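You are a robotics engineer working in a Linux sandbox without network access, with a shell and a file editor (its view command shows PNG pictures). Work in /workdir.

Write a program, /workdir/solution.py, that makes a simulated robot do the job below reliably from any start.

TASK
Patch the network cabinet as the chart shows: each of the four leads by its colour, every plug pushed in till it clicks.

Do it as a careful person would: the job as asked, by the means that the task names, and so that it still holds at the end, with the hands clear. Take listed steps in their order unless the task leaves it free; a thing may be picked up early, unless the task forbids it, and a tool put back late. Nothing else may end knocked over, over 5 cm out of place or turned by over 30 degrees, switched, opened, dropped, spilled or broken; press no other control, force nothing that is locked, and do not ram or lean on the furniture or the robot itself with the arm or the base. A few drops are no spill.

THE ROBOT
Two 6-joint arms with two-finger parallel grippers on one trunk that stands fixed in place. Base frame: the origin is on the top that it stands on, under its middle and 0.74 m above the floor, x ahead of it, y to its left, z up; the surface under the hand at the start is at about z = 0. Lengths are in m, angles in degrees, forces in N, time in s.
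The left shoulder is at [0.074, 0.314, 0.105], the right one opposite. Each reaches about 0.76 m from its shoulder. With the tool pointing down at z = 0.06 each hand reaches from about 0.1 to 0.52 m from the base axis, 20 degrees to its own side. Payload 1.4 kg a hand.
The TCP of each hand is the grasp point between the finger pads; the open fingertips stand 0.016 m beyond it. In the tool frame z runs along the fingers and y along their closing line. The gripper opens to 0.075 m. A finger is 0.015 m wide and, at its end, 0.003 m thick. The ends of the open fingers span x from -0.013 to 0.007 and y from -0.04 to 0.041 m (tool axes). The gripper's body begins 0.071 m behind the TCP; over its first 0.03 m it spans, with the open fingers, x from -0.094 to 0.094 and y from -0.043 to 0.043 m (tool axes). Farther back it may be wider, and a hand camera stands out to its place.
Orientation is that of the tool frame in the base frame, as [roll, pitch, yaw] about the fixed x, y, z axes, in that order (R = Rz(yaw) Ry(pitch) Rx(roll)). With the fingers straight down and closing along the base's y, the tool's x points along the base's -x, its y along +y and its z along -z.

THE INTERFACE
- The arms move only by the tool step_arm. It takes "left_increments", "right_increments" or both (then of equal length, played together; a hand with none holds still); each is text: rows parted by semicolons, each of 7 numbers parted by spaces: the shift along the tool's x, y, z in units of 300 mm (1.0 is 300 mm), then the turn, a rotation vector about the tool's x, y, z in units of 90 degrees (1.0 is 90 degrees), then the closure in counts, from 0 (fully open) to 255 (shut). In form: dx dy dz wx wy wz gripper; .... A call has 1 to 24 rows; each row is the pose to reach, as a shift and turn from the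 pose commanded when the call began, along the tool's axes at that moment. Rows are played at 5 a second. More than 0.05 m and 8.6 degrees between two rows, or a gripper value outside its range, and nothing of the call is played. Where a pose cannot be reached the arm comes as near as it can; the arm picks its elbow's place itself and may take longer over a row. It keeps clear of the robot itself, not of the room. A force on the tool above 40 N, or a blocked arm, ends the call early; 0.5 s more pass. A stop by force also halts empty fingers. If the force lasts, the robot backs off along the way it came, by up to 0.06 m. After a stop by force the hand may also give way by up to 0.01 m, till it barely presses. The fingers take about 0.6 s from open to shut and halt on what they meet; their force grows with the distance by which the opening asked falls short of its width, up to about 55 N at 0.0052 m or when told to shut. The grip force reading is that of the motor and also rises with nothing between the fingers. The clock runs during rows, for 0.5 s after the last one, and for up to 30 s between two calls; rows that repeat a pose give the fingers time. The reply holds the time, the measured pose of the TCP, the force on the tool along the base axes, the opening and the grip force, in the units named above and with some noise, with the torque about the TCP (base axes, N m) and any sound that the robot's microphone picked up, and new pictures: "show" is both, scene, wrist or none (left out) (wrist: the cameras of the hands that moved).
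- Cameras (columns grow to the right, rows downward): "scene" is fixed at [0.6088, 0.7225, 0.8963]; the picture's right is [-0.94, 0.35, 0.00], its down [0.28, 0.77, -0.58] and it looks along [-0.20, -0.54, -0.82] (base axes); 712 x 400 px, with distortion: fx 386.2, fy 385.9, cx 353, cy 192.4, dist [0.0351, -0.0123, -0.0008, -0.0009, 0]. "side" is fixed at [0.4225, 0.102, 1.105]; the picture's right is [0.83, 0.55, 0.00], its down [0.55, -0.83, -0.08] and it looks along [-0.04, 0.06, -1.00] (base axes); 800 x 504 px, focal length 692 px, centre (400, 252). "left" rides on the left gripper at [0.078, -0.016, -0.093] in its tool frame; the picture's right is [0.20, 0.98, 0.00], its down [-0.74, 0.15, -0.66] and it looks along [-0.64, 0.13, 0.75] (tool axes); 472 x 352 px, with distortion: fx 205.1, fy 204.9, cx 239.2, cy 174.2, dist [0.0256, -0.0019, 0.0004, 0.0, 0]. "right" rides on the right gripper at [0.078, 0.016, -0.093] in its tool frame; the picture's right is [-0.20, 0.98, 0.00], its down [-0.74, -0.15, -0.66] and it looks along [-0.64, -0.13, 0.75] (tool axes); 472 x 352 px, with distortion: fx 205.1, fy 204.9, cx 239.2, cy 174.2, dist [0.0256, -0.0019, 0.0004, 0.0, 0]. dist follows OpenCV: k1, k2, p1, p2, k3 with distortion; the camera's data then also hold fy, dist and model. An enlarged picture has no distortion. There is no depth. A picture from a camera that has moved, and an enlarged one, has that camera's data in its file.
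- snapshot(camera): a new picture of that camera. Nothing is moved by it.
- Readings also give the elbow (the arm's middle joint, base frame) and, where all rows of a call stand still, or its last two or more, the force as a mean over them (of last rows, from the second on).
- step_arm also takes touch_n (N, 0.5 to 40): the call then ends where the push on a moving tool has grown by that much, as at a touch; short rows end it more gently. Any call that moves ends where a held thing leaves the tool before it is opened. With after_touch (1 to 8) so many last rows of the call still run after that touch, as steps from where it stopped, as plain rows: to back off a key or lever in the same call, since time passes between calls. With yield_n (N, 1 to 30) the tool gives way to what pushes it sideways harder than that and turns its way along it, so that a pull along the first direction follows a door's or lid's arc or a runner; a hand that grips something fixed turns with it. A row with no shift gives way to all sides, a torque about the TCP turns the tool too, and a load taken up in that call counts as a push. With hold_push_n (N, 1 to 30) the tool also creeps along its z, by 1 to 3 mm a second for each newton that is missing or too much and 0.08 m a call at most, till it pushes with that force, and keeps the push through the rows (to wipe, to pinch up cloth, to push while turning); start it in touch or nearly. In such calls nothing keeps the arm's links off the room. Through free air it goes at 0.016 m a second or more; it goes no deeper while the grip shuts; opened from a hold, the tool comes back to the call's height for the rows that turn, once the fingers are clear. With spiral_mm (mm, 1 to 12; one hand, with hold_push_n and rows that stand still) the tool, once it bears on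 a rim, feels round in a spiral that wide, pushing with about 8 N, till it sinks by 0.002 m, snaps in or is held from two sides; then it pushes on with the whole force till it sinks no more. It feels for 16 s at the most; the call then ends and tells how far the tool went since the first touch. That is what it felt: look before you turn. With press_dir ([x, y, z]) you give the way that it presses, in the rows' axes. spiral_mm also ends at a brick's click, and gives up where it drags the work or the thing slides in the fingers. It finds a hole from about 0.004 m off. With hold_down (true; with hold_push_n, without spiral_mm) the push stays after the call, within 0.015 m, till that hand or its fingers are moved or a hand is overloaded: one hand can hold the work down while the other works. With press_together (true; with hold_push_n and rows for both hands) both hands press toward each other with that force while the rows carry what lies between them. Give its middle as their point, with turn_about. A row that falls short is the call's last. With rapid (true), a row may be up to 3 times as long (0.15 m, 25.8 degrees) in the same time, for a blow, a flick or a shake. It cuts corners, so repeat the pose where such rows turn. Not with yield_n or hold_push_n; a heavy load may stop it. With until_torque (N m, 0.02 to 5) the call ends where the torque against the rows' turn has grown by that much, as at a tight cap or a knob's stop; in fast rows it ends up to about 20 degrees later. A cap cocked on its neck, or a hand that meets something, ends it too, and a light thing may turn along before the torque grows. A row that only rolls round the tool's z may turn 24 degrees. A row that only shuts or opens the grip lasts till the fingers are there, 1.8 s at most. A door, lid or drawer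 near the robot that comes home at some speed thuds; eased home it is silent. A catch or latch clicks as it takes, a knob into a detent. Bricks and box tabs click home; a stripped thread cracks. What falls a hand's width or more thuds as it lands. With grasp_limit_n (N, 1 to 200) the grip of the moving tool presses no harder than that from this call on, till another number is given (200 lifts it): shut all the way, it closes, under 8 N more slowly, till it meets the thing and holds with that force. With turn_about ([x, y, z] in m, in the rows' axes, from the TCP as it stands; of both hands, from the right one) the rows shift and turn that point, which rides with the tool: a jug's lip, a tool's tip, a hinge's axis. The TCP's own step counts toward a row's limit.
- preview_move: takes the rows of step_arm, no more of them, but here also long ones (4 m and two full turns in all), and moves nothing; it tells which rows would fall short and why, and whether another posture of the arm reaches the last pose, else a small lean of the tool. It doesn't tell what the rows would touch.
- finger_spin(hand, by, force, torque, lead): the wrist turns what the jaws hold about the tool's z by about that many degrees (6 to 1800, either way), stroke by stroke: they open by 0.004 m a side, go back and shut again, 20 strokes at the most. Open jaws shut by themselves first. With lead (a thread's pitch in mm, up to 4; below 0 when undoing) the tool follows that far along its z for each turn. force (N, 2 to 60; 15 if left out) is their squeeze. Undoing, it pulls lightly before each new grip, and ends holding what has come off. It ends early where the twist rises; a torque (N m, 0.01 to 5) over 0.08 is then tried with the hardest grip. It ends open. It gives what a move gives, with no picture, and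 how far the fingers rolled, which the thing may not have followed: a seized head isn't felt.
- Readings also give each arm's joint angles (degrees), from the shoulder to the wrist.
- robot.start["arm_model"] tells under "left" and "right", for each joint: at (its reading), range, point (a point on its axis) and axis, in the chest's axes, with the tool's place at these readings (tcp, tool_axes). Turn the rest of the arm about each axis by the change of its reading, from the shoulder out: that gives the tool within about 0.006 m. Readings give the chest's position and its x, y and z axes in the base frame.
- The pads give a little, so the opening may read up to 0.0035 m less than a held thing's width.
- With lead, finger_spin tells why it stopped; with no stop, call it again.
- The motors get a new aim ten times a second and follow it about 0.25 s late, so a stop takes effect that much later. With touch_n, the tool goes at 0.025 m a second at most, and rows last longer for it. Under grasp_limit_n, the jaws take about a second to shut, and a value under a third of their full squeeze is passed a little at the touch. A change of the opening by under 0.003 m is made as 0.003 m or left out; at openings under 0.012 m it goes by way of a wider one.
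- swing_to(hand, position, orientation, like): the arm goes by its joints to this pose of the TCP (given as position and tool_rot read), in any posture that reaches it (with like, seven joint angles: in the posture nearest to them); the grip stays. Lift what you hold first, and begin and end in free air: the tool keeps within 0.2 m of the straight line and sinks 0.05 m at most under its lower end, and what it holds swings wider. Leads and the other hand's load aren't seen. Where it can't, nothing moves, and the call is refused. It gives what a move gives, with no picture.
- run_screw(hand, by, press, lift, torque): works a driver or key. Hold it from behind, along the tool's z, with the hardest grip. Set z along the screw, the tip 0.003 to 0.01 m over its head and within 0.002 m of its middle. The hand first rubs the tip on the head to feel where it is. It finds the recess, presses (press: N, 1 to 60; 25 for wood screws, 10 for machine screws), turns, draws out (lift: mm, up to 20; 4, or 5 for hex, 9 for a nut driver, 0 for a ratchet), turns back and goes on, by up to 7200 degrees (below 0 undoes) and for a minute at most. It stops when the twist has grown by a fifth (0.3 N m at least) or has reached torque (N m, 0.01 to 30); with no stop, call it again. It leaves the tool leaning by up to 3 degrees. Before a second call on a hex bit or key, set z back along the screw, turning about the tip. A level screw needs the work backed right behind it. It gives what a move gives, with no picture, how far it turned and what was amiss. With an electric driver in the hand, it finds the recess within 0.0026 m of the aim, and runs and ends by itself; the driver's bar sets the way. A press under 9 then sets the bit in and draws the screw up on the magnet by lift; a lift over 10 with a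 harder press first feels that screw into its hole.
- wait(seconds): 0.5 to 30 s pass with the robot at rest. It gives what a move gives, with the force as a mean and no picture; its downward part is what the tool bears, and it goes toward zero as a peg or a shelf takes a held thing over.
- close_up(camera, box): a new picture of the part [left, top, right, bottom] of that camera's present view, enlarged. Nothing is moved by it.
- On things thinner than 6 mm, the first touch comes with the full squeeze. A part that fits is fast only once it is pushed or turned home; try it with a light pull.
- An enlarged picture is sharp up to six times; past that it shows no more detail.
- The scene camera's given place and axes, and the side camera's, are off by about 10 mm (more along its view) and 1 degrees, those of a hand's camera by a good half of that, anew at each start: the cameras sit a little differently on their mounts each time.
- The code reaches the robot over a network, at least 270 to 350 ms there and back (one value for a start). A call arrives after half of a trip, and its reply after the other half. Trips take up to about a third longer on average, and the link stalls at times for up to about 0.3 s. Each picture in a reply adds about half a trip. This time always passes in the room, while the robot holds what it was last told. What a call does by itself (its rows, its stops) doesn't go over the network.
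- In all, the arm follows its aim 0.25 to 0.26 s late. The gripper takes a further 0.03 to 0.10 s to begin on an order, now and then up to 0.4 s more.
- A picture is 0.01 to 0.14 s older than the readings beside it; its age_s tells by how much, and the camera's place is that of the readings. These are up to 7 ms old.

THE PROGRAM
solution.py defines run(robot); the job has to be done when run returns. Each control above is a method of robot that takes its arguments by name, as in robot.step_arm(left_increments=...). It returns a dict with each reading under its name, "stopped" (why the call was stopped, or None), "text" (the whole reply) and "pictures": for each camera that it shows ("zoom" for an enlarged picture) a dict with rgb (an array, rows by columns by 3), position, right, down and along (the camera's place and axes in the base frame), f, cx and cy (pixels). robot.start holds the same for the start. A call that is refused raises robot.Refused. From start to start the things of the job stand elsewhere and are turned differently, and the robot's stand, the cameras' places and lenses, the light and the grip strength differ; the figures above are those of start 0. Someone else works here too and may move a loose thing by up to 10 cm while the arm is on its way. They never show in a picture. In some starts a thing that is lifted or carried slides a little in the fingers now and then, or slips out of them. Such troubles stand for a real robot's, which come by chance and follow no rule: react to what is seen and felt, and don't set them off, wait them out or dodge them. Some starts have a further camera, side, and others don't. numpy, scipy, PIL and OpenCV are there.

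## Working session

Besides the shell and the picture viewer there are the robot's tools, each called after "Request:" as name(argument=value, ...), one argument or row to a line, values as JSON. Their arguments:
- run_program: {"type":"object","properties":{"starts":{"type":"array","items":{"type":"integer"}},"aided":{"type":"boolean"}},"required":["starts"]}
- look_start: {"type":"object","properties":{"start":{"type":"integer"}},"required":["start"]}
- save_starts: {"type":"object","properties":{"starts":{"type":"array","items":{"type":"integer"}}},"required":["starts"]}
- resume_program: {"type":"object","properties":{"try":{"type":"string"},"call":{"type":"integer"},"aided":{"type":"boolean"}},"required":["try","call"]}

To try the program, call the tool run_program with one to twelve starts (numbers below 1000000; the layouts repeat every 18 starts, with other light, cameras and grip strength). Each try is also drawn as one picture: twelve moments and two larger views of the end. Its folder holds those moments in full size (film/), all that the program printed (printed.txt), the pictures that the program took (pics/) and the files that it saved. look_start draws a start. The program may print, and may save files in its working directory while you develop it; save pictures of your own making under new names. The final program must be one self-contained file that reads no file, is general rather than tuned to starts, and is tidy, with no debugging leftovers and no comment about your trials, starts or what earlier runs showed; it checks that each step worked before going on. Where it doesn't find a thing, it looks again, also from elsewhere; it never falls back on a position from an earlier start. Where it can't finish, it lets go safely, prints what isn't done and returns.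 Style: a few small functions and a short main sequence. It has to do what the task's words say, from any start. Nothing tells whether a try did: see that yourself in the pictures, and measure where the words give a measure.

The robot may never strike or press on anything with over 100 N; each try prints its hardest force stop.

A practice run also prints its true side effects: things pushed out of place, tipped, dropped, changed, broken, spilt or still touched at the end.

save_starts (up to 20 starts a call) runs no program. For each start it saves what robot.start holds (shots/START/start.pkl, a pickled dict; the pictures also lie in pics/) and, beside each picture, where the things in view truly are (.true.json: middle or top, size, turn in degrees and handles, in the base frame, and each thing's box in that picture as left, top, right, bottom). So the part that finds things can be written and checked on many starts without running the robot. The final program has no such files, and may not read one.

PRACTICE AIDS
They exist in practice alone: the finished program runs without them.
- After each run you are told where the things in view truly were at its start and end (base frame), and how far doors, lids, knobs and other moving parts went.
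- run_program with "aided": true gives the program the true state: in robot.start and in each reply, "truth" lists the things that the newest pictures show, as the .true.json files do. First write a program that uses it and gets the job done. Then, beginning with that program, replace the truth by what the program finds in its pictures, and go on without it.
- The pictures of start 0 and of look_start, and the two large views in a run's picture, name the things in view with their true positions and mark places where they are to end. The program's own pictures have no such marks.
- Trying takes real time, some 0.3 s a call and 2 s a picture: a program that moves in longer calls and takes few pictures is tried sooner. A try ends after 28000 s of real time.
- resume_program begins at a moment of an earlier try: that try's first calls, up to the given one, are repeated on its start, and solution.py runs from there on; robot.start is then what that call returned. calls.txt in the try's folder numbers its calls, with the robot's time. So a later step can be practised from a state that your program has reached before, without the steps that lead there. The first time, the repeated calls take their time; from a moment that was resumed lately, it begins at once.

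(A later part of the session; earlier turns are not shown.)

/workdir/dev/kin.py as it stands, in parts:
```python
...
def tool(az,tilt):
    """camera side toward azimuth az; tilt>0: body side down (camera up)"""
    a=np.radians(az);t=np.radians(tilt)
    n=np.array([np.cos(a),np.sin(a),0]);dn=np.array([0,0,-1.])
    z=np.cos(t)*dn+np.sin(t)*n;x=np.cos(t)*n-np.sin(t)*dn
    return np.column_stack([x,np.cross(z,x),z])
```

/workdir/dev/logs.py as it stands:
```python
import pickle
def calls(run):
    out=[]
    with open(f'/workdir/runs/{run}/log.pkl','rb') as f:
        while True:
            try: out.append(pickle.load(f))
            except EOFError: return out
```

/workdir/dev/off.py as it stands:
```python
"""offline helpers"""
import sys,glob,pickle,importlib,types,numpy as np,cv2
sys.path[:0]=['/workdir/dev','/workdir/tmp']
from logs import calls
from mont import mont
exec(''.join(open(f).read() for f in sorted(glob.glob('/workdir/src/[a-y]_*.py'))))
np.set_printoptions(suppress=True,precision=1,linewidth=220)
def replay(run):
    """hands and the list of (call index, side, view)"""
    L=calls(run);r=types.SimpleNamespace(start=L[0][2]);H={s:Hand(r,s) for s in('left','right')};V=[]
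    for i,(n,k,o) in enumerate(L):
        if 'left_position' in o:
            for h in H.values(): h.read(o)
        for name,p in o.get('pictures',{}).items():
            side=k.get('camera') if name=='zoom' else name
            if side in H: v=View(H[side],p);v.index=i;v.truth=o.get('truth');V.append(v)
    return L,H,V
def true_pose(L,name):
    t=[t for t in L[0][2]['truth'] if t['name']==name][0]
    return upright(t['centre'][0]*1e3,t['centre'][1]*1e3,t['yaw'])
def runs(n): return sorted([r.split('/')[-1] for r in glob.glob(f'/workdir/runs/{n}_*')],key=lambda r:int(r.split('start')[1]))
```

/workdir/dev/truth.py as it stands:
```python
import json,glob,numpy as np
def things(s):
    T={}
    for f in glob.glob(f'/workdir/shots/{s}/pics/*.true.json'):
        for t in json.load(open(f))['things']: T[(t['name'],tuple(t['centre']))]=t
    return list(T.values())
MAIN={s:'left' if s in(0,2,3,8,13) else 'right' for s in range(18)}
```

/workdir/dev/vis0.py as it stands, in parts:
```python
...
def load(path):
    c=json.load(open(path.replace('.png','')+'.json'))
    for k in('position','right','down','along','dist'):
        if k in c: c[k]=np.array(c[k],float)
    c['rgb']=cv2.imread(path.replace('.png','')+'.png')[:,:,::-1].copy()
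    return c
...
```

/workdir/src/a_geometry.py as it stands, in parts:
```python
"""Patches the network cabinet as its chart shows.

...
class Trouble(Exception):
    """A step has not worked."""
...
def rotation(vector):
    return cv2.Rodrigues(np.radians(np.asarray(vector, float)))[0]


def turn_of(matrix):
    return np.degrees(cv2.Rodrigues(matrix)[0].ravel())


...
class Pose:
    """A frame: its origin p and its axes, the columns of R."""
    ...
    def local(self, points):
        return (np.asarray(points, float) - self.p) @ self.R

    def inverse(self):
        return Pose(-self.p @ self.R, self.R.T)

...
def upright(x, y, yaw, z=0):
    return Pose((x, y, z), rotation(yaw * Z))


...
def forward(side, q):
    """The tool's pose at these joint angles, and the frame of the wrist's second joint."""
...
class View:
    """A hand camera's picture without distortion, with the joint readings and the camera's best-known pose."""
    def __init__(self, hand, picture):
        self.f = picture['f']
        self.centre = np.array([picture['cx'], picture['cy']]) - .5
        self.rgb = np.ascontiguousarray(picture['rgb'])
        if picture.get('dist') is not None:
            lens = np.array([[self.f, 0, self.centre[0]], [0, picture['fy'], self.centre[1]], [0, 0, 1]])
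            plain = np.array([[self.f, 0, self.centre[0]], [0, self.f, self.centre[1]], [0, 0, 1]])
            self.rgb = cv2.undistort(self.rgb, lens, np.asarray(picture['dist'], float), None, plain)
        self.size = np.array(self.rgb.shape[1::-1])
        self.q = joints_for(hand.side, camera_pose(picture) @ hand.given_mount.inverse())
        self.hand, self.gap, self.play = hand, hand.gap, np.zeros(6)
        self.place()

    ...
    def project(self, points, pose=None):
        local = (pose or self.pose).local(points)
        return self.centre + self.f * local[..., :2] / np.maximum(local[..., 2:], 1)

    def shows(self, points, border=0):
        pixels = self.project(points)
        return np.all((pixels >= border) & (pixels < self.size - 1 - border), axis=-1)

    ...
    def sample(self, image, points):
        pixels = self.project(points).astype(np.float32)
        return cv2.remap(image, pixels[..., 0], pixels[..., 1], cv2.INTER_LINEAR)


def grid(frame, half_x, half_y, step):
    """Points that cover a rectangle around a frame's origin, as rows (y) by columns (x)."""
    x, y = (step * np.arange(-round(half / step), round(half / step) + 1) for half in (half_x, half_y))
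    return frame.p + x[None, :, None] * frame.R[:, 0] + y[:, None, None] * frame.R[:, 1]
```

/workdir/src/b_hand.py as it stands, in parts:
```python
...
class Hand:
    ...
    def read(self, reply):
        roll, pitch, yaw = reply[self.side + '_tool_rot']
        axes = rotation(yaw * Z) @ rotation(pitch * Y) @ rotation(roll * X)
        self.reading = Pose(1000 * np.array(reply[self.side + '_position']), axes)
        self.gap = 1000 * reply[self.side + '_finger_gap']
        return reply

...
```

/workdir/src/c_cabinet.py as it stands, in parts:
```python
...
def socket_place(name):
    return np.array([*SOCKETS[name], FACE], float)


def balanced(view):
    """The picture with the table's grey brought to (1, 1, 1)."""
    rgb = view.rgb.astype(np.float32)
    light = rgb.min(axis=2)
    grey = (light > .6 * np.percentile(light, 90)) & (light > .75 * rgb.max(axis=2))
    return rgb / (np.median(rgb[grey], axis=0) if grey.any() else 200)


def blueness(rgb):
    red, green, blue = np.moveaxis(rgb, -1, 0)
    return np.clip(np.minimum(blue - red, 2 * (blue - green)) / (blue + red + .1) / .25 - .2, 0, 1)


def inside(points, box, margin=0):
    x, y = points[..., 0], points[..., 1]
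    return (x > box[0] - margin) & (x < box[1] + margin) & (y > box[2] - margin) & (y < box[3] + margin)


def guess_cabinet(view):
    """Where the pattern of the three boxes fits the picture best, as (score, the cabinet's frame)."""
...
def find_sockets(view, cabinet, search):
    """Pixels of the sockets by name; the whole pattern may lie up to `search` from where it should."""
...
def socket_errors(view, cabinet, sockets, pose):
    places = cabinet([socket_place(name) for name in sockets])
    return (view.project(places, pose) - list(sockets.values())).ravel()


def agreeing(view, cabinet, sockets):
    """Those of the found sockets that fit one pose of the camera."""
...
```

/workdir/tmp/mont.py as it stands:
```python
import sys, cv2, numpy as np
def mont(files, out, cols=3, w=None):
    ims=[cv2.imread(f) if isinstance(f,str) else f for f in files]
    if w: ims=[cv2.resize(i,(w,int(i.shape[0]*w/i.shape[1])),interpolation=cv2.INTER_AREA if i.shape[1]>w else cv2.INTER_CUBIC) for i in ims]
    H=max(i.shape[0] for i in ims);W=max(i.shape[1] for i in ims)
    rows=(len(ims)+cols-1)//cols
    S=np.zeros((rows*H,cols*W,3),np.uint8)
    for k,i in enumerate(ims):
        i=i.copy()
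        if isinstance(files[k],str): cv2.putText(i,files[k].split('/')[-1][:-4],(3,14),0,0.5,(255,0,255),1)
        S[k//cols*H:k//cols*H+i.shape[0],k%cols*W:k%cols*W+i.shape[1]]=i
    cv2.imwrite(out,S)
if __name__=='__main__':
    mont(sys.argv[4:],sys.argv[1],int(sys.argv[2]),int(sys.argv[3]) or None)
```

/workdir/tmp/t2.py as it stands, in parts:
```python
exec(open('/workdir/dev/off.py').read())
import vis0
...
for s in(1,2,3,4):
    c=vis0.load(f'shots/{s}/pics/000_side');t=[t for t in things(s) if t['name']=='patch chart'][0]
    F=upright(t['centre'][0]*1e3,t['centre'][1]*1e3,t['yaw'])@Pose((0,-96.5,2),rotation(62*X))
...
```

View /workdir/tmp/m.png

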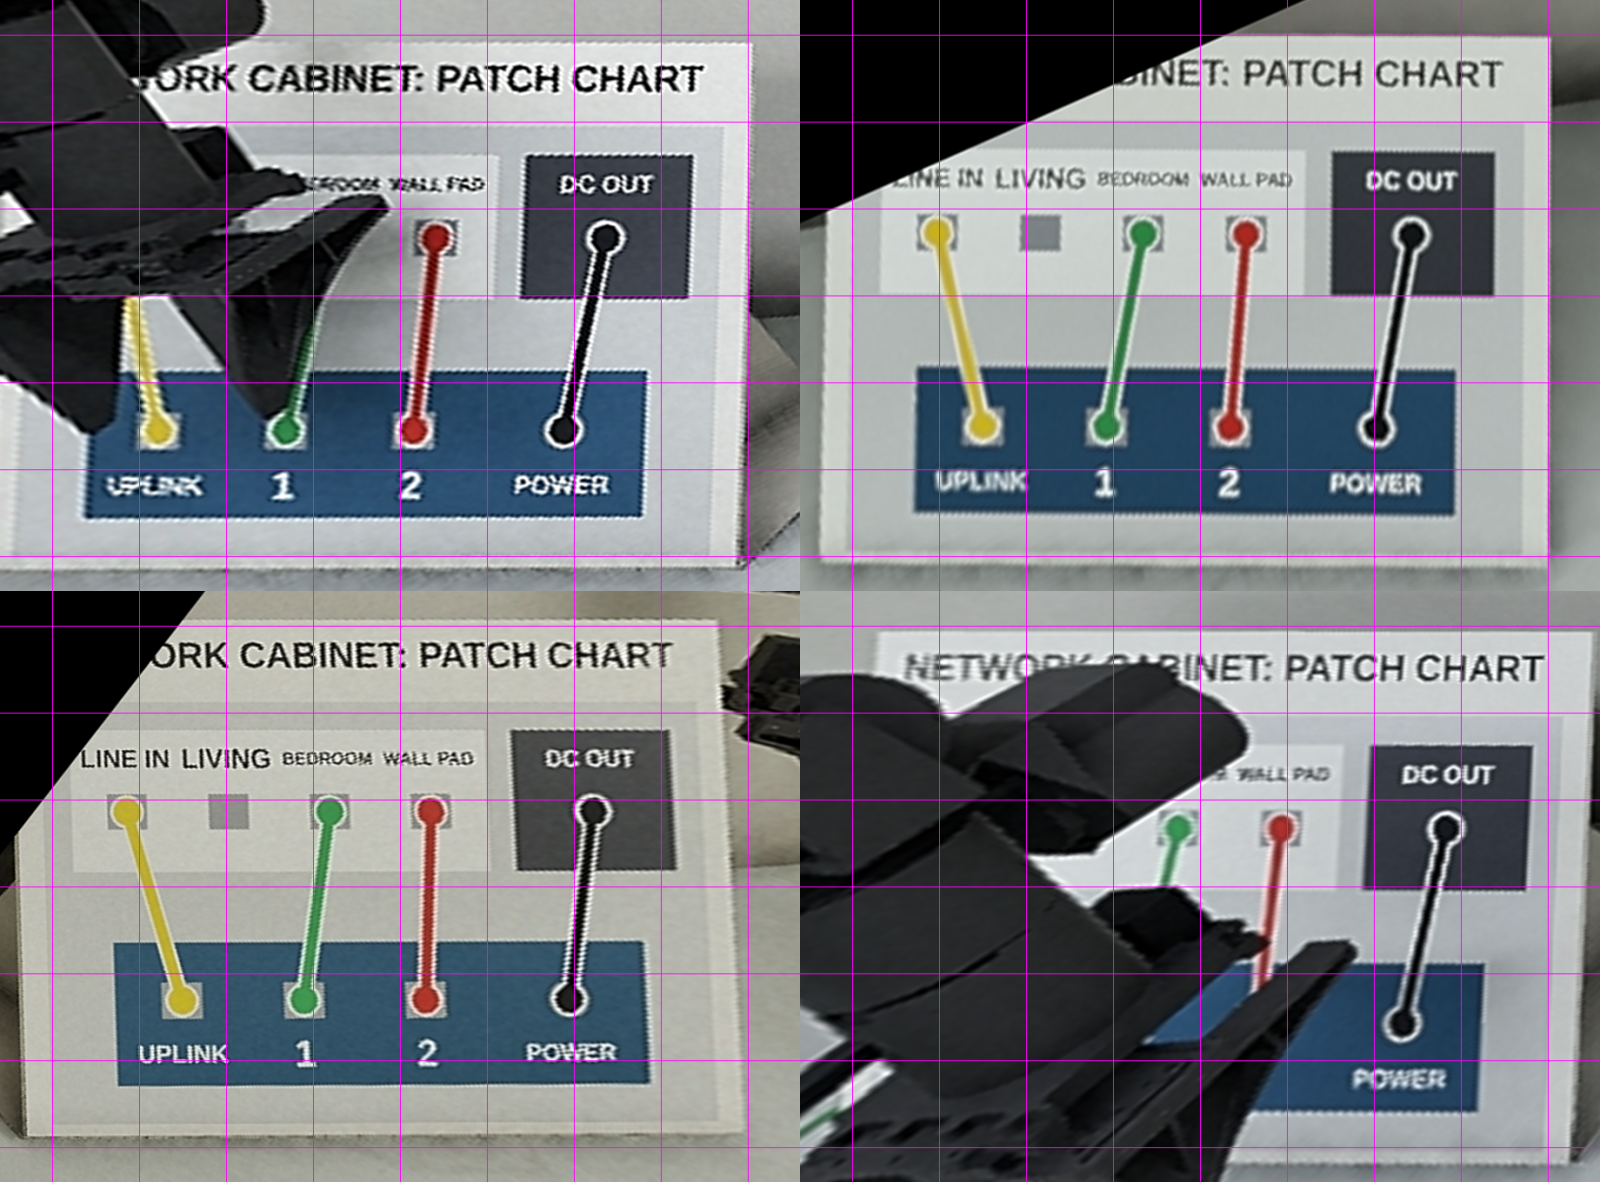

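```bash
cd /workdir; cat > tmp/fi.py <<'E'
exec(open('/workdir/dev/off.py').read())
import json
L,H,V=replay('011_start13');h=H['left']
def fingertip(bright, near,size=9):
    k=4;near=np.array(near,float)
    patch=cv2.resize(cv2.getRectSubPix(bright,(2*size+1,2*size+1),tuple(near),patchType=cv2.CV_32F),None,fx=k,fy=k,interpolation=cv2.INTER_CUBIC)
    dark,light=np.percentile(patch,[3,70])
    _,parts=cv2.connectedComponents((patch<(dark+light)/2).astype(np.uint8))
    low=parts[-1][parts[-1]>0]
    y,x=np.nonzero(parts==np.bincount(low).argmax())
    end=y<y.min()+4*k
    return near+(np.array([x[end].mean(),y[end].mean()])+.5)/k-.5-size
def ld(f):
    c=json.load(open(f'runs/003_start13/pics/{f}.json'));c['rgb']=cv2.imread(f'runs/003_start13/pics/{f}.png');return View(h,c)
op=np.max([v.rgb.max(2) for v in V if v.hand is h and v.gap>70],0);cl=np.max([v.rgb.max(2) for v in V if v.hand is h and v.gap<5],0)
v=ld('006_left');mid=v.rgb.max(2)
px=np.array([fingertip(op,(168,147)),fingertip(op,(290,166)),fingertip(mid,(217,154)),fingertip(mid,(245,158)),fingertip(cl,(231,156))]);print(px)
def res(x):
    pts=np.array([[3,-37.5-x[3],14.5],[3,37.5+x[3],14.5],[3,-7.2-x[3],14.5],[3,7.2+x[3],14.5],[3,0,14.5]])
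    return (v.project(pts,h.mount@Pose((0,0,0),rotation(x[4]*Z))+x[:3])-px).ravel()
r=least_squares(res,np.zeros(5));print(r.x.round(2),r.fun)
im=[]
for g,src in((75,[w for w in V if w.hand is h and w.gap>70][-1]),(14.4,v),(0,[w for w in V if w.hand is h and w.gap<5][0])):
    I=cv2.resize(src.rgb,None,fx=1.3,fy=1.3);M=h.mount+r.x[:3]
    for s in(-1,1):
      for P in([(6,-.5,17),(6,4,17),(-5,-.5,17),(-5,4,17),(9,9,-3),(18,-1,-48),(18,31,-36),(18,31,-52),(-97,-1,-36),(-97,27,-36)],):
        P=np.array(P,float);P[:,1]=s*(P[:,1]+g/2)
        cv2.polylines(I,[cv2.convexHull((src.project(P,M)*1.3).astype(np.int32))],True,(255,0,255))
    P=np.array([(x,y,z) for x in(-90,18) for y in(-50,50) for z in(-50,-75)],float)
    cv2.polylines(I,[cv2.convexHull((src.project(P,M)*1.3).astype(np.int32))],True,(255,255,0))
    im.append(I)
mont(im,'tmp/m.png',3)
E
python3 tmp/fi.py
```

```text
[[166.9 144.6]
 [290.3 164.1]
 [217.8 151.6]
 [244.5 156.8]
 [231.2 154.6]]
[-1.   5.8  4.6  1.3  0.5] [ 0.1 -0.3  0.1 -0.2 -0.1  0.7 -0.  -0.2 -0.  -0.1]
```

View /workdir/tmp/m.png

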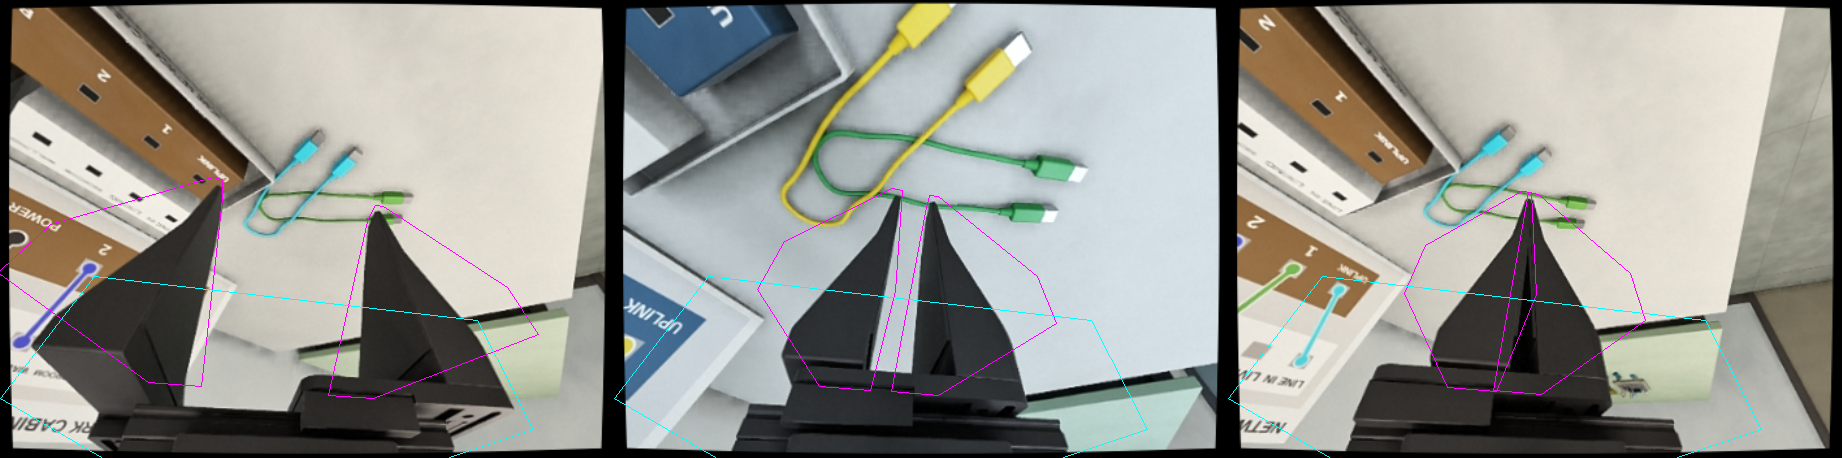

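```bash
cd /workdir; python3 - <<'E'
import re
s=open('src/a_geometry.py').read()
s=s.replace("""            self.rgb = cv2.undistort(self.rgb, lens, np.asarray(picture['dist'], float), None, plain)
""","""            maps = cv2.initUndistortRectifyMap(lens, np.asarray(picture['dist'], float), None, plain,
                                               self.rgb.shape[1::-1], cv2.CV_32FC1)
            self.rgb = cv2.remap(self.rgb, *maps, cv2.INTER_CUBIC, borderMode=cv2.BORDER_REPLICATE)
""")
open('src/a_geometry.py','w').write(s)
s=open('tmp/fi.py').read()
s=s.replace("[(6,-.5,17),(6,4,17),(-5,-.5,17),(-5,4,17),(9,9,-3),(18,-1,-48),(18,31,-36),(18,31,-52),(-97,-1,-36),(-97,27,-36)]","[(4,-.5,17),(4,3.5,17),(-4,-.5,17),(-4,3.5,17),(8,-1,-65),(8,22,-52),(8,22,-65),(-95,-1,-50),(-95,22,-50)]").replace("for x in(-90,18) for y in(-50,50) for z in(-50,-75)","for x in(-90,8) for y in(-48,48) for z in(-63,-95)").replace("I=cv2.resize(src.rgb,","I=cv2.resize(src.rgb[:,:,::-1].copy() if g!=14.4 else src.rgb,")
open('tmp/fi.py','w').write(s)
E
python3 tmp/fi.py
```

```text
[[166.9 144.6]
 [290.2 164.1]
 [217.8 151.6]
 [244.4 156.8]
 [231.2 154.6]]
[-1.   5.9  4.6  1.2  0.5] [ 0.1 -0.3  0.1 -0.2 -0.1  0.7  0.  -0.2 -0.  -0.1]
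```

View /workdir/tmp/m.png

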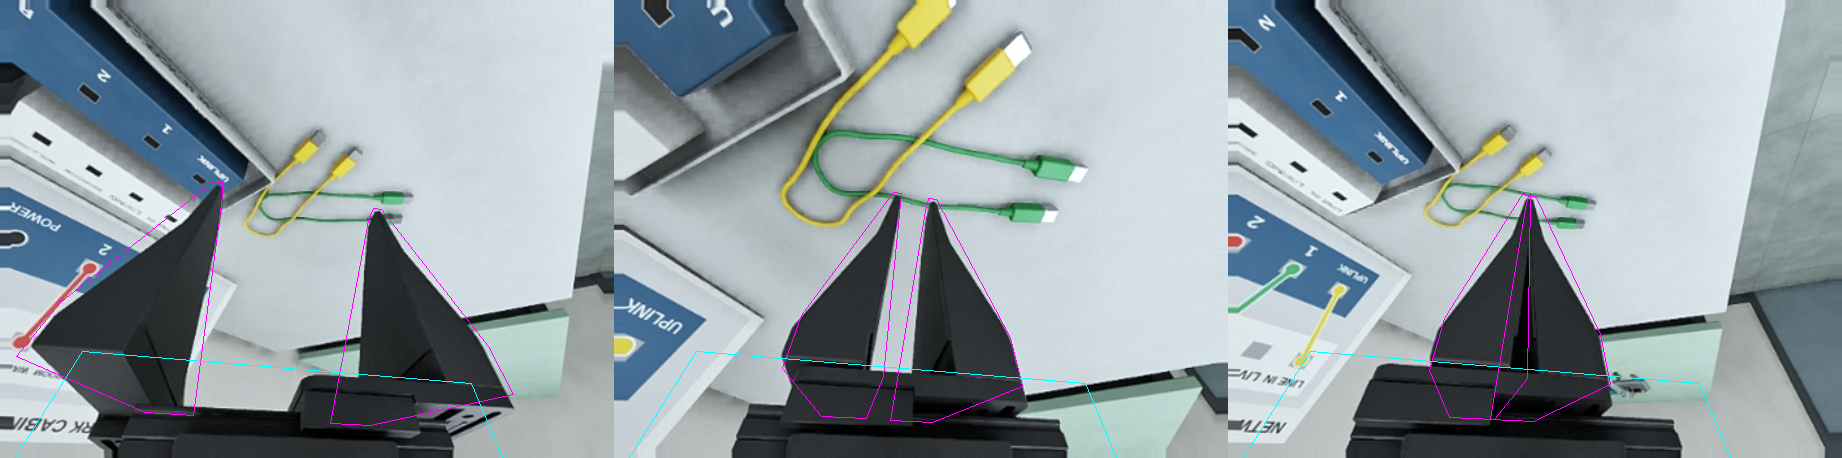

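```bash
cd /workdir; python3 - <<'E'
s=open('src/a_geometry.py').read()
s=s.replace('''

def grid(frame''','''
    def covered(self, shapes):
        """The mask of convex shapes, each given by its corners."""
        mask = np.zeros(self.rgb.shape[:2], np.uint8)
        for corners in shapes:
            if self.pose.local(corners)[:, 2].max() > 10:
                cv2.fillConvexPoly(mask, cv2.convexHull(np.clip(self.project(corners), -9e3, 9e3).astype(np.int32)), 1)
        return mask > 0

    def gripper(self):
        fingers = [(FINGER + (0, self.gap / 2, 0)) * (1, sign, 1) for sign in (-1, 1)]
        return self.covered([self.tool(shape) for shape in (*fingers, block(-90, 8, -48, 48, -95, -63))])


def block(x0, x1, y0, y1, z0, z1):
    return np.array([(x, y, z) for x in (x0, x1) for y in (y0, y1) for z in (z0, z1)], float)


FINGER = np.vstack([block(-4, 4, -.5, 3.5, 16, 17), block(-95, 8, -1, 22, -65, -51)])


def grid(frame''')
open('src/a_geometry.py','w').write(s)
E
cat > src/d_calibrate.py <<'E'
# ------------------------------------------------------------------ calibration

def fingertip(views, point):
    """The pixel of the finger's end near a point of the tool, from views with the same opening."""
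    size, fine = 30, 4
    near = views[0].project(point, views[0].hand.mount)
    bright = np.max([view.rgb.max(axis=2) for view in views], axis=0)
    patch = cv2.getRectSubPix(bright, (2 * size + 1,) * 2, tuple(near), patchType=cv2.CV_32F)
    patch = cv2.resize(patch, None, fx=fine, fy=fine, interpolation=cv2.INTER_CUBIC)
    dark, light = np.percentile(patch, [3, 70])
    parts = cv2.connectedComponents((patch < .55 * dark + .45 * light).astype(np.uint8))[1]
    rows, columns = np.nonzero(parts == np.bincount(parts[-1], parts[-1] > 0).argmax())
    end = rows < rows.min() + 4 * fine
    return near + (np.array([columns[end].mean(), rows[end].mean()]) + .5) / fine - .5 - size


def fingertips(views):
    """Points of the tool and their pixels: the ends of the open fingers and of the shut ones."""
    opened, shut = [view for view in views if view.gap > 72], [view for view in views if view.gap < 3]
    seen = [(opened, (3, -38.8, 14.5)), (opened, (3, 38.8, 14.5)), (shut, (3, 0, 14.5))]
    return [(point, fingertip(group, point)) for group, point in seen if group]


def calibrate(hand, cabinet, sightings, views):
    """Fits the joints' offsets, the camera's seat and the cabinet's place to the sockets and fingertips seen.

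    Gives the cabinet's frame and the largest error, in pixels, that is left at a fingertip.
    """
    tips = fingertips(views)

    def parts(x):
        return x[:6], hand.given_mount @ Pose(x[6:9], rotation(x[9:12])), cabinet @ upright(*x[12:15]), x[15:].reshape(-1, 6)

    def misfit(x):
        offsets, mount, frame, plays = parts(x)
        errors = [views[0].project(point, mount) - pixel for point, pixel in tips]
        errors += [socket_errors(view, frame, sockets, forward(hand.side, view.q + offsets + play)[0] @ mount)
                   for (view, sockets), play in zip(sightings, plays)]
        return np.r_[np.concatenate(errors) / .2, x[:12] / np.repeat([1.5, 1.5, 8, .6], 3), x[12:15] / 100, x[15:] / .2]

    rough = least_squares(misfit, np.zeros(15 + 6 * len(sightings)), loss='soft_l1')
    fit = least_squares(misfit, rough.x, loss='cauchy', f_scale=2)
    hand.offsets, hand.mount, cabinet, plays = parts(fit.x)
    for (view, _), play in zip(sightings, plays):
        view.play = play
    for view in views:
        view.place()
    return cabinet, .2 * abs(fit.fun[:2 * len(tips)]).max()


def correct(view, cabinet, sockets):
    """Corrects a view's pose for the play in the joints, by the sockets that it shows."""
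    def misfit(play):
        pose = forward(view.hand.side, view.q + view.hand.offsets + play)[0] @ view.hand.mount
        return np.r_[socket_errors(view, cabinet, sockets, pose) / (.1 + view.f / 2000), play / .3]

    view.play = least_squares(misfit, np.zeros(6), loss='soft_l1').x
    view.place()


# ------------------------------------------------------------------ the chart

COLOURS = ('yellow', 'green', 'red', 'black')
BOARD = Pose((0, -96, 0), rotation(62 * X))  # the chart's face, from the middle of its lower edge
CHART_SHAPE = np.vstack([BOARD(block(-215, 215, 0, 305, -5, 0)), block(-150, 150, 96, 97, 0, 1)])


def on_chart(points):
    """Where the chart draws these points of the cabinet, in the chart's frame."""
    return BOARD(np.asarray(points, float) * (1.3, 1.3, 0) + (0, 129, 0))


def colour_map(view, colour):
    """How much each pixel is of a lead's colour, from 0 to 1."""
    red, green, blue = np.moveaxis(balanced(view), -1, 0)
    top = np.maximum(np.maximum(red, green), blue)
    if colour == 'black':
        return np.clip((.52 - top) / .25, 0, 1)
    lead = {'yellow': np.minimum(red, green) - blue - 2 * np.maximum(abs(red - green) - .2 * top, 0),
            'green': 1.4 * (green - np.maximum(red, blue)), 'red': red - 1.3 * np.maximum(green, blue) + .15 * top}[colour]
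    return np.clip((lead / (top + .08) - .15) / .25, 0, 1)


def find_chart(views, cabinet):
    """The chart's frame, from the blue and the dark field of its drawing, and how well they fit."""
    spots = grid(Pose(), 150, 96, 12).reshape(-1, 3)
    weights = np.array([inside(spots, SWITCH) - .7 * ~inside(spots, SWITCH, 4), .6 * inside(spots, SUPPLY) - .3 * (
        inside(spots, SUPPLY, 16) & ~inside(spots, SUPPLY, 4))])
    maps = []
    for view in views:
        free = ~view.gripper() & ~view.covered([cabinet(block(-150, 150, -95, 95, 0, FACE))])
        blue = blueness(balanced(view))
        maps.append([cv2.GaussianBlur(each * free, (0, 0), 1.5) for each in (blue, colour_map(view, 'black') * (1 - blue))])

    def best_of(places):
        points = np.array([(cabinet @ upright(*place))(on_chart(spots)) for place in places])
        scores = sum(view.sample(each, points) @ weight for view, pair in zip(views, maps) for each, weight in zip(pair, weights))
        return places[scores.argmax()], scores.max() / inside(spots, SWITCH).sum()

    place, score = best_of(np.mgrid[-300:301:20, 140:460:15, -45:46:7.5].reshape(3, -1).T)
    place, score = best_of(place + np.mgrid[-18:19:3, -15:16:3, -7.5:8:1.5].reshape(3, -1).T)
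    return cabinet @ upright(*place), score


def read_chart(views, chart):
    """The two sockets that the chart joins for each colour, as (back row, front row)."""
    votes = {colour: dict.fromkeys(SOCKETS, 0.) for colour in COLOURS}
    for view in views:
        hidden = view.gripper().astype(np.float32)
        for colour in COLOURS:
            shade = colour_map(view, colour)
            for name in SOCKETS:
                dot = chart(on_chart(grid(Pose(socket_place(name)), 7.5, 7.5, 1.5)))
                if view.shows(dot).all() and not view.sample(hidden, dot).any() and (name in ROUND) == (colour == 'black'):
                    votes[colour][name] += view.sample(shade, dot).mean()
    rows = [[name for name in SOCKETS if SOCKETS[name][1] * side > 0] for side in (1, -1)]
    plan = {colour: tuple(max(row, key=votes[colour].get) for row in rows) for colour in COLOURS}
    if min(votes[colour][name] for colour in COLOURS for name in plan[colour]) < .15 or len(set(sum(plan.values(), ()))) < 8:
        raise Trouble('the chart cannot be read')
    return plan


E
cat > tmp/t3.py <<'E'
exec(open('/workdir/dev/off.py').read())
import time
from truth import MAIN
for run in runs('011'):
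    L,H,V=replay(run);T=true_pose(L,'network cabinet');CH=true_pose(L,'patch chart');h=H[MAIN[int(run.split('start')[1])]];t=time.time()
    vs=[v for v in V if v.hand is h];F=[]
    for v in vs[3:]:
        sc,c=guess_cabinet(v);F.append((agreeing(v,c,find_sockets(v,c,30)),v,c))
    so,v,c=max(F,key=lambda f:len(f[0]))
    cab,e=calibrate(h,c,[(v,so)],vs)
    S=[(v,agreeing(v,cab,find_sockets(v,cab,10))) for v in vs];S=[s for s in S if s[1]]
    cab,e=calibrate(h,cab,S,vs)
    ch,sc=find_chart(vs,cab)
    try: plan=' '.join('/'.join(p) for p in read_chart(vs,ch).values())
    except Trouble as x: plan=x
    d=T.inverse()@cab;d2=(T.inverse()@CH).inverse()@(cab.inverse()@ch)
    print(run,len(S),'%.1f'%e,h.offsets,(h.given_mount.inverse()@h.mount).p,d.p[:2],turn_of(d.R)[2:],'chart %.1f'%sc,d2.p[:2],turn_of(d2.R)[2:],plan,'%.1f'%(time.time()-t))
E
python3 tmp/t3.py
```

```text
011_start0 3 0.2 [ 0.  -0.8  0.1 -1.4 -0.4  1.9] [-4.2  1.1 -2.7] [-8.8  4.8] [-0.2] chart 1.4 [ 0.1 10.2] [2.5] LINE IN/UPLINK BEDROOM/1 WALL PAD/2 DC OUT/POWER 4.5
011_start1 2 0.1 [-0.  -0.5 -0.1 -3.7  1.2 -0.7] [ 2.9  1.6 -2.1] [ 1.  17.5] [-0.9] chart 4.2 [-10.2   4.6] [-1.] the chart cannot be read 4.4
011_start2 3 11.3 [-0.  -3.6 -0.6  8.9  2.7 -2.4] [-3.2  1.4 32.3] [  8.1 -18.3] [1.6] chart 1.0 [4.8 7.9] [0.5] the chart cannot be read 5.0
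011_start4 4 0.1 [-0.  -0.2  0.1  0.3  0.4 -1.2] [-1.6 -2.7 13.3] [0.5 4. ] [-0.7] chart 3.5 [9.9 5.5] [2.5] the chart cannot be read 4.7
011_start5 5 12.2 [ 0.  -1.2 -2.7  5.3 -0.4 -1.9] [-1.9  2.7 26.4] [ 9.5 -4.1] [-0.3] chart 1.1 [8.4 7.3] [1.5] the chart cannot be read 5.1
011_start6 4 0.1 [-0.  -0.6  0.9  2.2 -0.1 -2.7] [-4.7 -1.9  5. ] [-2.7 -7.4] [-0.3] chart 2.0 [7.8 6.3] [2.] the chart cannot be read 4.8
011_start7 4 0.2 [ 0.  -0.8 -0.1 -2.3  0.3  0.5] [ 2.7 -3.4 -3.9] [10.1  9.8] [0.3] chart 2.0 [6.9 3.6] [3.5] the chart cannot be read 4.7
011_start9 3 0.2 [-0.  -0.5  0.3  1.7 -0.5 -0. ] [ 2.3  0.7 10.2] [-5.3 -4.5] [1.1] chart 1.5 [-9.2  9.8] [0.] the chart cannot be read 4.5
011_start12 3 0.1 [ 0.  -0.5  0.3 -0.2 -0.5  1.2] [ 3.1 -3.2 19.4] [0.4 5.2] [0.2] chart 1.3 [ 0.4 10.3] [1.] LINE IN/UPLINK BEDROOM/1 WALL PAD/2 DC OUT/POWER 4.5
011_start13 4 0.2 [ 0.  -0.4  0.4  1.  -0.6  0.9] [ 5.  -1.9  4.8] [-1.7 -2.4] [0.1] chart 2.1 [-13.5   7. ] [1.] the chart cannot be read 4.7
011_start15 5 0.2 [ 0.  -0.5  0.1  0.8 -0.7  0.3] [7.2 4.2 9.1] [-1.3  1. ] [0.6] chart 3.3 [6.9 7.6] [1.] LINE IN/UPLINK BEDROOM/1 WALL PAD/2 DC OUT/POWER 4.8
011_start17 3 0.2 [ 0.  -1.   0.3 -3.5  1.6 -0.2] [2.6 2.5 8.5] [ 2.  16.6] [-0.1] chart 3.3 [16.5  6.8] [2.] the chart cannot be read 4.6
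```

```bash
cd /workdir && ls && ls src dev tmp | head -120 && wc -l src/* && cat src/a_geometry.py
```

```text
dev
pics
runs
shots
solution.py
src
start0
tmp
dev:
e1.py
e2.py
e3.py
e4.py
e5.py
e6.py
e7.py
ex.py
hook.py
kin.py
last.sh
logs.py
mk.sh
off.py
s1.py
truth.py
vis0.py

src:
a_geometry.py
b_hand.py
c_cabinet.py
d_calibrate.py

tmp:
cal1.py
cal2.py
cal3.py
cal4.py
f2.py
f3.py
feas.py
fi.py
kin0.py
m.png
m2.png
mont.py
obs.pkl
obs2.pkl
pnp.py
r1.py
r_014_left.png
r_016_zoom.png
r_017_left.png
r_018_zoom.png
r_019_left.png
r_021_zoom.png
r_022_left.png
r_023_zoom.png
r_024_left.png
r_026_zoom.png
r_027_left.png
r_028_zoom.png
r_029_left.png
r_030_zoom.png
r_032_left.png
r_033_zoom.png
sheet.py
sheet0.png
sheet1.png
sheet2.png
sheet2.py
t1.py
t2.py
t3.py
  190 src/a_geometry.py
   90 src/b_hand.py
  124 src/c_cabinet.py
  122 src/d_calibrate.py
  526 total
"""Patches the network cabinet as its chart shows.

The arm that faces the cabinet does the work and sees with its hand camera. It takes each plug
from the table with a light grip, turns it nose down between the fingers against the back of the
switch, lines it up over its socket and pushes it in until it clicks.

Lengths are in mm and angles in degrees. The cabinet's frame has u along the rows of sockets, v
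from the switch toward the panel and z up from the table.
"""
import cv2
import numpy as np
from scipy.optimize import least_squares

X, Y, Z = np.eye(3)


class Trouble(Exception):
    """A step has not worked."""


# ------------------------------------------------------------------ geometry

def rotation(vector):
    return cv2.Rodrigues(np.radians(np.asarray(vector, float)))[0]


def turn_of(matrix):
    return np.degrees(cv2.Rodrigues(matrix)[0].ravel())


def unit(vector):
    return vector / np.linalg.norm(vector)


def heading(vector):
    return np.degrees(np.arctan2(vector[1], vector[0]))


def wrap(angle):
    return (angle + 180) % 360 - 180


class Pose:
    """A frame: its origin p and its axes, the columns of R."""

    def __init__(self, p=(0, 0, 0), R=np.eye(3)):
        self.p, self.R = np.asarray(p, float), R

    def __call__(self, points):
        return np.asarray(points, float) @ self.R.T + self.p

    def __matmul__(self, other):
        return Pose(self(other.p), self.R @ other.R)

    def __add__(self, shift):
        return Pose(self.p + shift, self.R)

    def local(self, points):
        return (np.asarray(points, float) - self.p) @ self.R

    def inverse(self):
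        return Pose(-self.p @ self.R, self.R.T)

    def toward(self, other, part):
        return Pose(self.p + part * (other.p - self.p), self.R @ rotation(part * turn_of(self.R.T @ other.R)))

    def apart(self, other):
        return np.linalg.norm(other.p - self.p), np.linalg.norm(turn_of(self.R.T @ other.R))


def upright(x, y, yaw, z=0):
    return Pose((x, y, z), rotation(yaw * Z))


def tool_axes(facing, lean):
    """The fingers point down, the camera is on the side `facing`, and the hand leans to that side."""
    return rotation(facing * Z) @ rotation(lean * Y) @ np.diag([1., -1., -1.])


# ------------------------------------------------------------------ the arm's links

SHOULDER = {'left': np.array([60., 300., 105.]), 'right': np.array([60., -300., 105.])}
LOWEST = np.array([-145., -88., 2., -88., 2., -118.])
HIGHEST = np.array([145., 118., 175., 88., 178., 118.])
FLANGE = np.array([[0., 0., 1.], [0., 1., 0.], [-1., 0., 0.]])


def forward(side, q):
    """The tool's pose at these joint angles, and the frame of the wrist's second joint."""
    R = rotation(q[0] * Z)
    p = SHOULDER[side] + 20 * R[:, 0]
    for angle, link in ((q[1], (0, 0, 264)), (q[2] - 90, (245, 0, 60)), (q[3], (74, 0, 0))):
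        R = R @ rotation(angle * Y)
        p = p + R @ link
    wrist = Pose(p, R)
    R = R @ rotation((90 - q[4]) * Z) @ rotation(q[5] * X)
    return Pose(p + R @ (166.3, 0, -44), R @ FLANGE), wrist


def joints_for(side, pose):
    """The joint angles that put the tool at this pose, or None beyond the arm's length."""
    wrist = pose((-44, 0, -166.3)) - SHOULDER[side]
    swivel = heading(wrist)
    along = rotation(-swivel * Z) @ pose.R[:, 2]
    pitch = (np.arctan2(-along[2], along[0]) + np.pi / 2) % (2 * np.pi) - np.pi / 2
    yaw = np.degrees(np.arcsin(np.clip(along[1], -1, 1)))
    out = np.hypot(wrist[0], wrist[1]) - 20 - 74 * np.cos(pitch)
    up = wrist[2] + 74 * np.sin(pitch)
    upper, fore = 264, np.hypot(245, 60)
    cosine = (out ** 2 + up ** 2 - upper ** 2 - fore ** 2) / (2 * upper * fore)
    if abs(cosine) > 1:
        return None
    bend = np.arccos(cosine)
    shoulder = np.degrees(np.arctan2(out, up) - np.arctan2(fore * np.sin(bend), upper + fore * cosine))
    elbow, pitch = np.degrees(bend + np.arctan2(60, 245)), np.degrees(pitch)
    roll = (rotation(swivel * Z) @ rotation(pitch * Y) @ rotation(yaw * Z)).T @ pose.R @ FLANGE.T
    return np.array([swivel, shoulder, elbow, pitch - shoulder - elbow + 90, 90 - yaw, heading(roll[1:, 1])])


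# ------------------------------------------------------------------ pictures

def camera_pose(picture):
    axes = np.column_stack([picture['right'], picture['down'], picture['along']])
    left, _, right = np.linalg.svd(axes)
    return Pose(1000 * np.asarray(picture['position']), left @ right)


class View:
    """A hand camera's picture without distortion, with the joint readings and the camera's best-known pose."""

    def __init__(self, hand, picture):
        self.f = picture['f']
        self.centre = np.array([picture['cx'], picture['cy']]) - .5
        self.rgb = np.ascontiguousarray(picture['rgb'])
        if picture.get('dist') is not None:
            lens = np.array([[self.f, 0, self.centre[0]], [0, picture['fy'], self.centre[1]], [0, 0, 1]])
            plain = np.array([[self.f, 0, self.centre[0]], [0, self.f, self.centre[1]], [0, 0, 1]])
            maps = cv2.initUndistortRectifyMap(lens, np.asarray(picture['dist'], float), None, plain,
                                               self.rgb.shape[1::-1], cv2.CV_32FC1)
            self.rgb = cv2.remap(self.rgb, *maps, cv2.INTER_CUBIC, borderMode=cv2.BORDER_REPLICATE)
        self.size = np.array(self.rgb.shape[1::-1])
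        self.q = joints_for(hand.side, camera_pose(picture) @ hand.given_mount.inverse())
        self.hand, self.gap, self.play = hand, hand.gap, np.zeros(6)
        self.place()

    def place(self):
        self.tool = forward(self.hand.side, self.q + self.hand.offsets + self.play)[0]
        self.pose = self.tool @ self.hand.mount

    def project(self, points, pose=None):
        local = (pose or self.pose).local(points)
        return self.centre + self.f * local[..., :2] / np.maximum(local[..., 2:], 1)

    def shows(self, points, border=0):
        pixels = self.project(points)
        return np.all((pixels >= border) & (pixels < self.size - 1 - border), axis=-1)

    def ray(self, pixel):
        return self.pose.R @ unit(np.append(np.asarray(pixel) - self.centre, self.f))

    def sample(self, image, points):
        pixels = self.project(points).astype(np.float32)
        return cv2.remap(image, pixels[..., 0], pixels[..., 1], cv2.INTER_LINEAR)

    def covered(self, shapes):
        """The mask of convex shapes, each given by its corners."""
        mask = np.zeros(self.rgb.shape[:2], np.uint8)
        for corners in shapes:
            if self.pose.local(corners)[:, 2].max() > 10:
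                cv2.fillConvexPoly(mask, cv2.convexHull(np.clip(self.project(corners), -9e3, 9e3).astype(np.int32)), 1)
        return mask > 0

    def gripper(self):
        fingers = [(FINGER + (0, self.gap / 2, 0)) * (1, sign, 1) for sign in (-1, 1)]
        return self.covered([self.tool(shape) for shape in (*fingers, block(-90, 8, -48, 48, -95, -63))])


def block(x0, x1, y0, y1, z0, z1):
    return np.array([(x, y, z) for x in (x0, x1) for y in (y0, y1) for z in (z0, z1)], float)


FINGER = np.vstack([block(-4, 4, -.5, 3.5, 16, 17), block(-95, 8, -1, 22, -65, -51)])


def grid(frame, half_x, half_y, step):
    """Points that cover a rectangle around a frame's origin, as rows (y) by columns (x)."""
    x, y = (step * np.arange(-round(half / step), round(half / step) + 1) for half in (half_x, half_y))
    return frame.p + x[None, :, None] * frame.R[:, 0] + y[:, None, None] * frame.R[:, 1]
```

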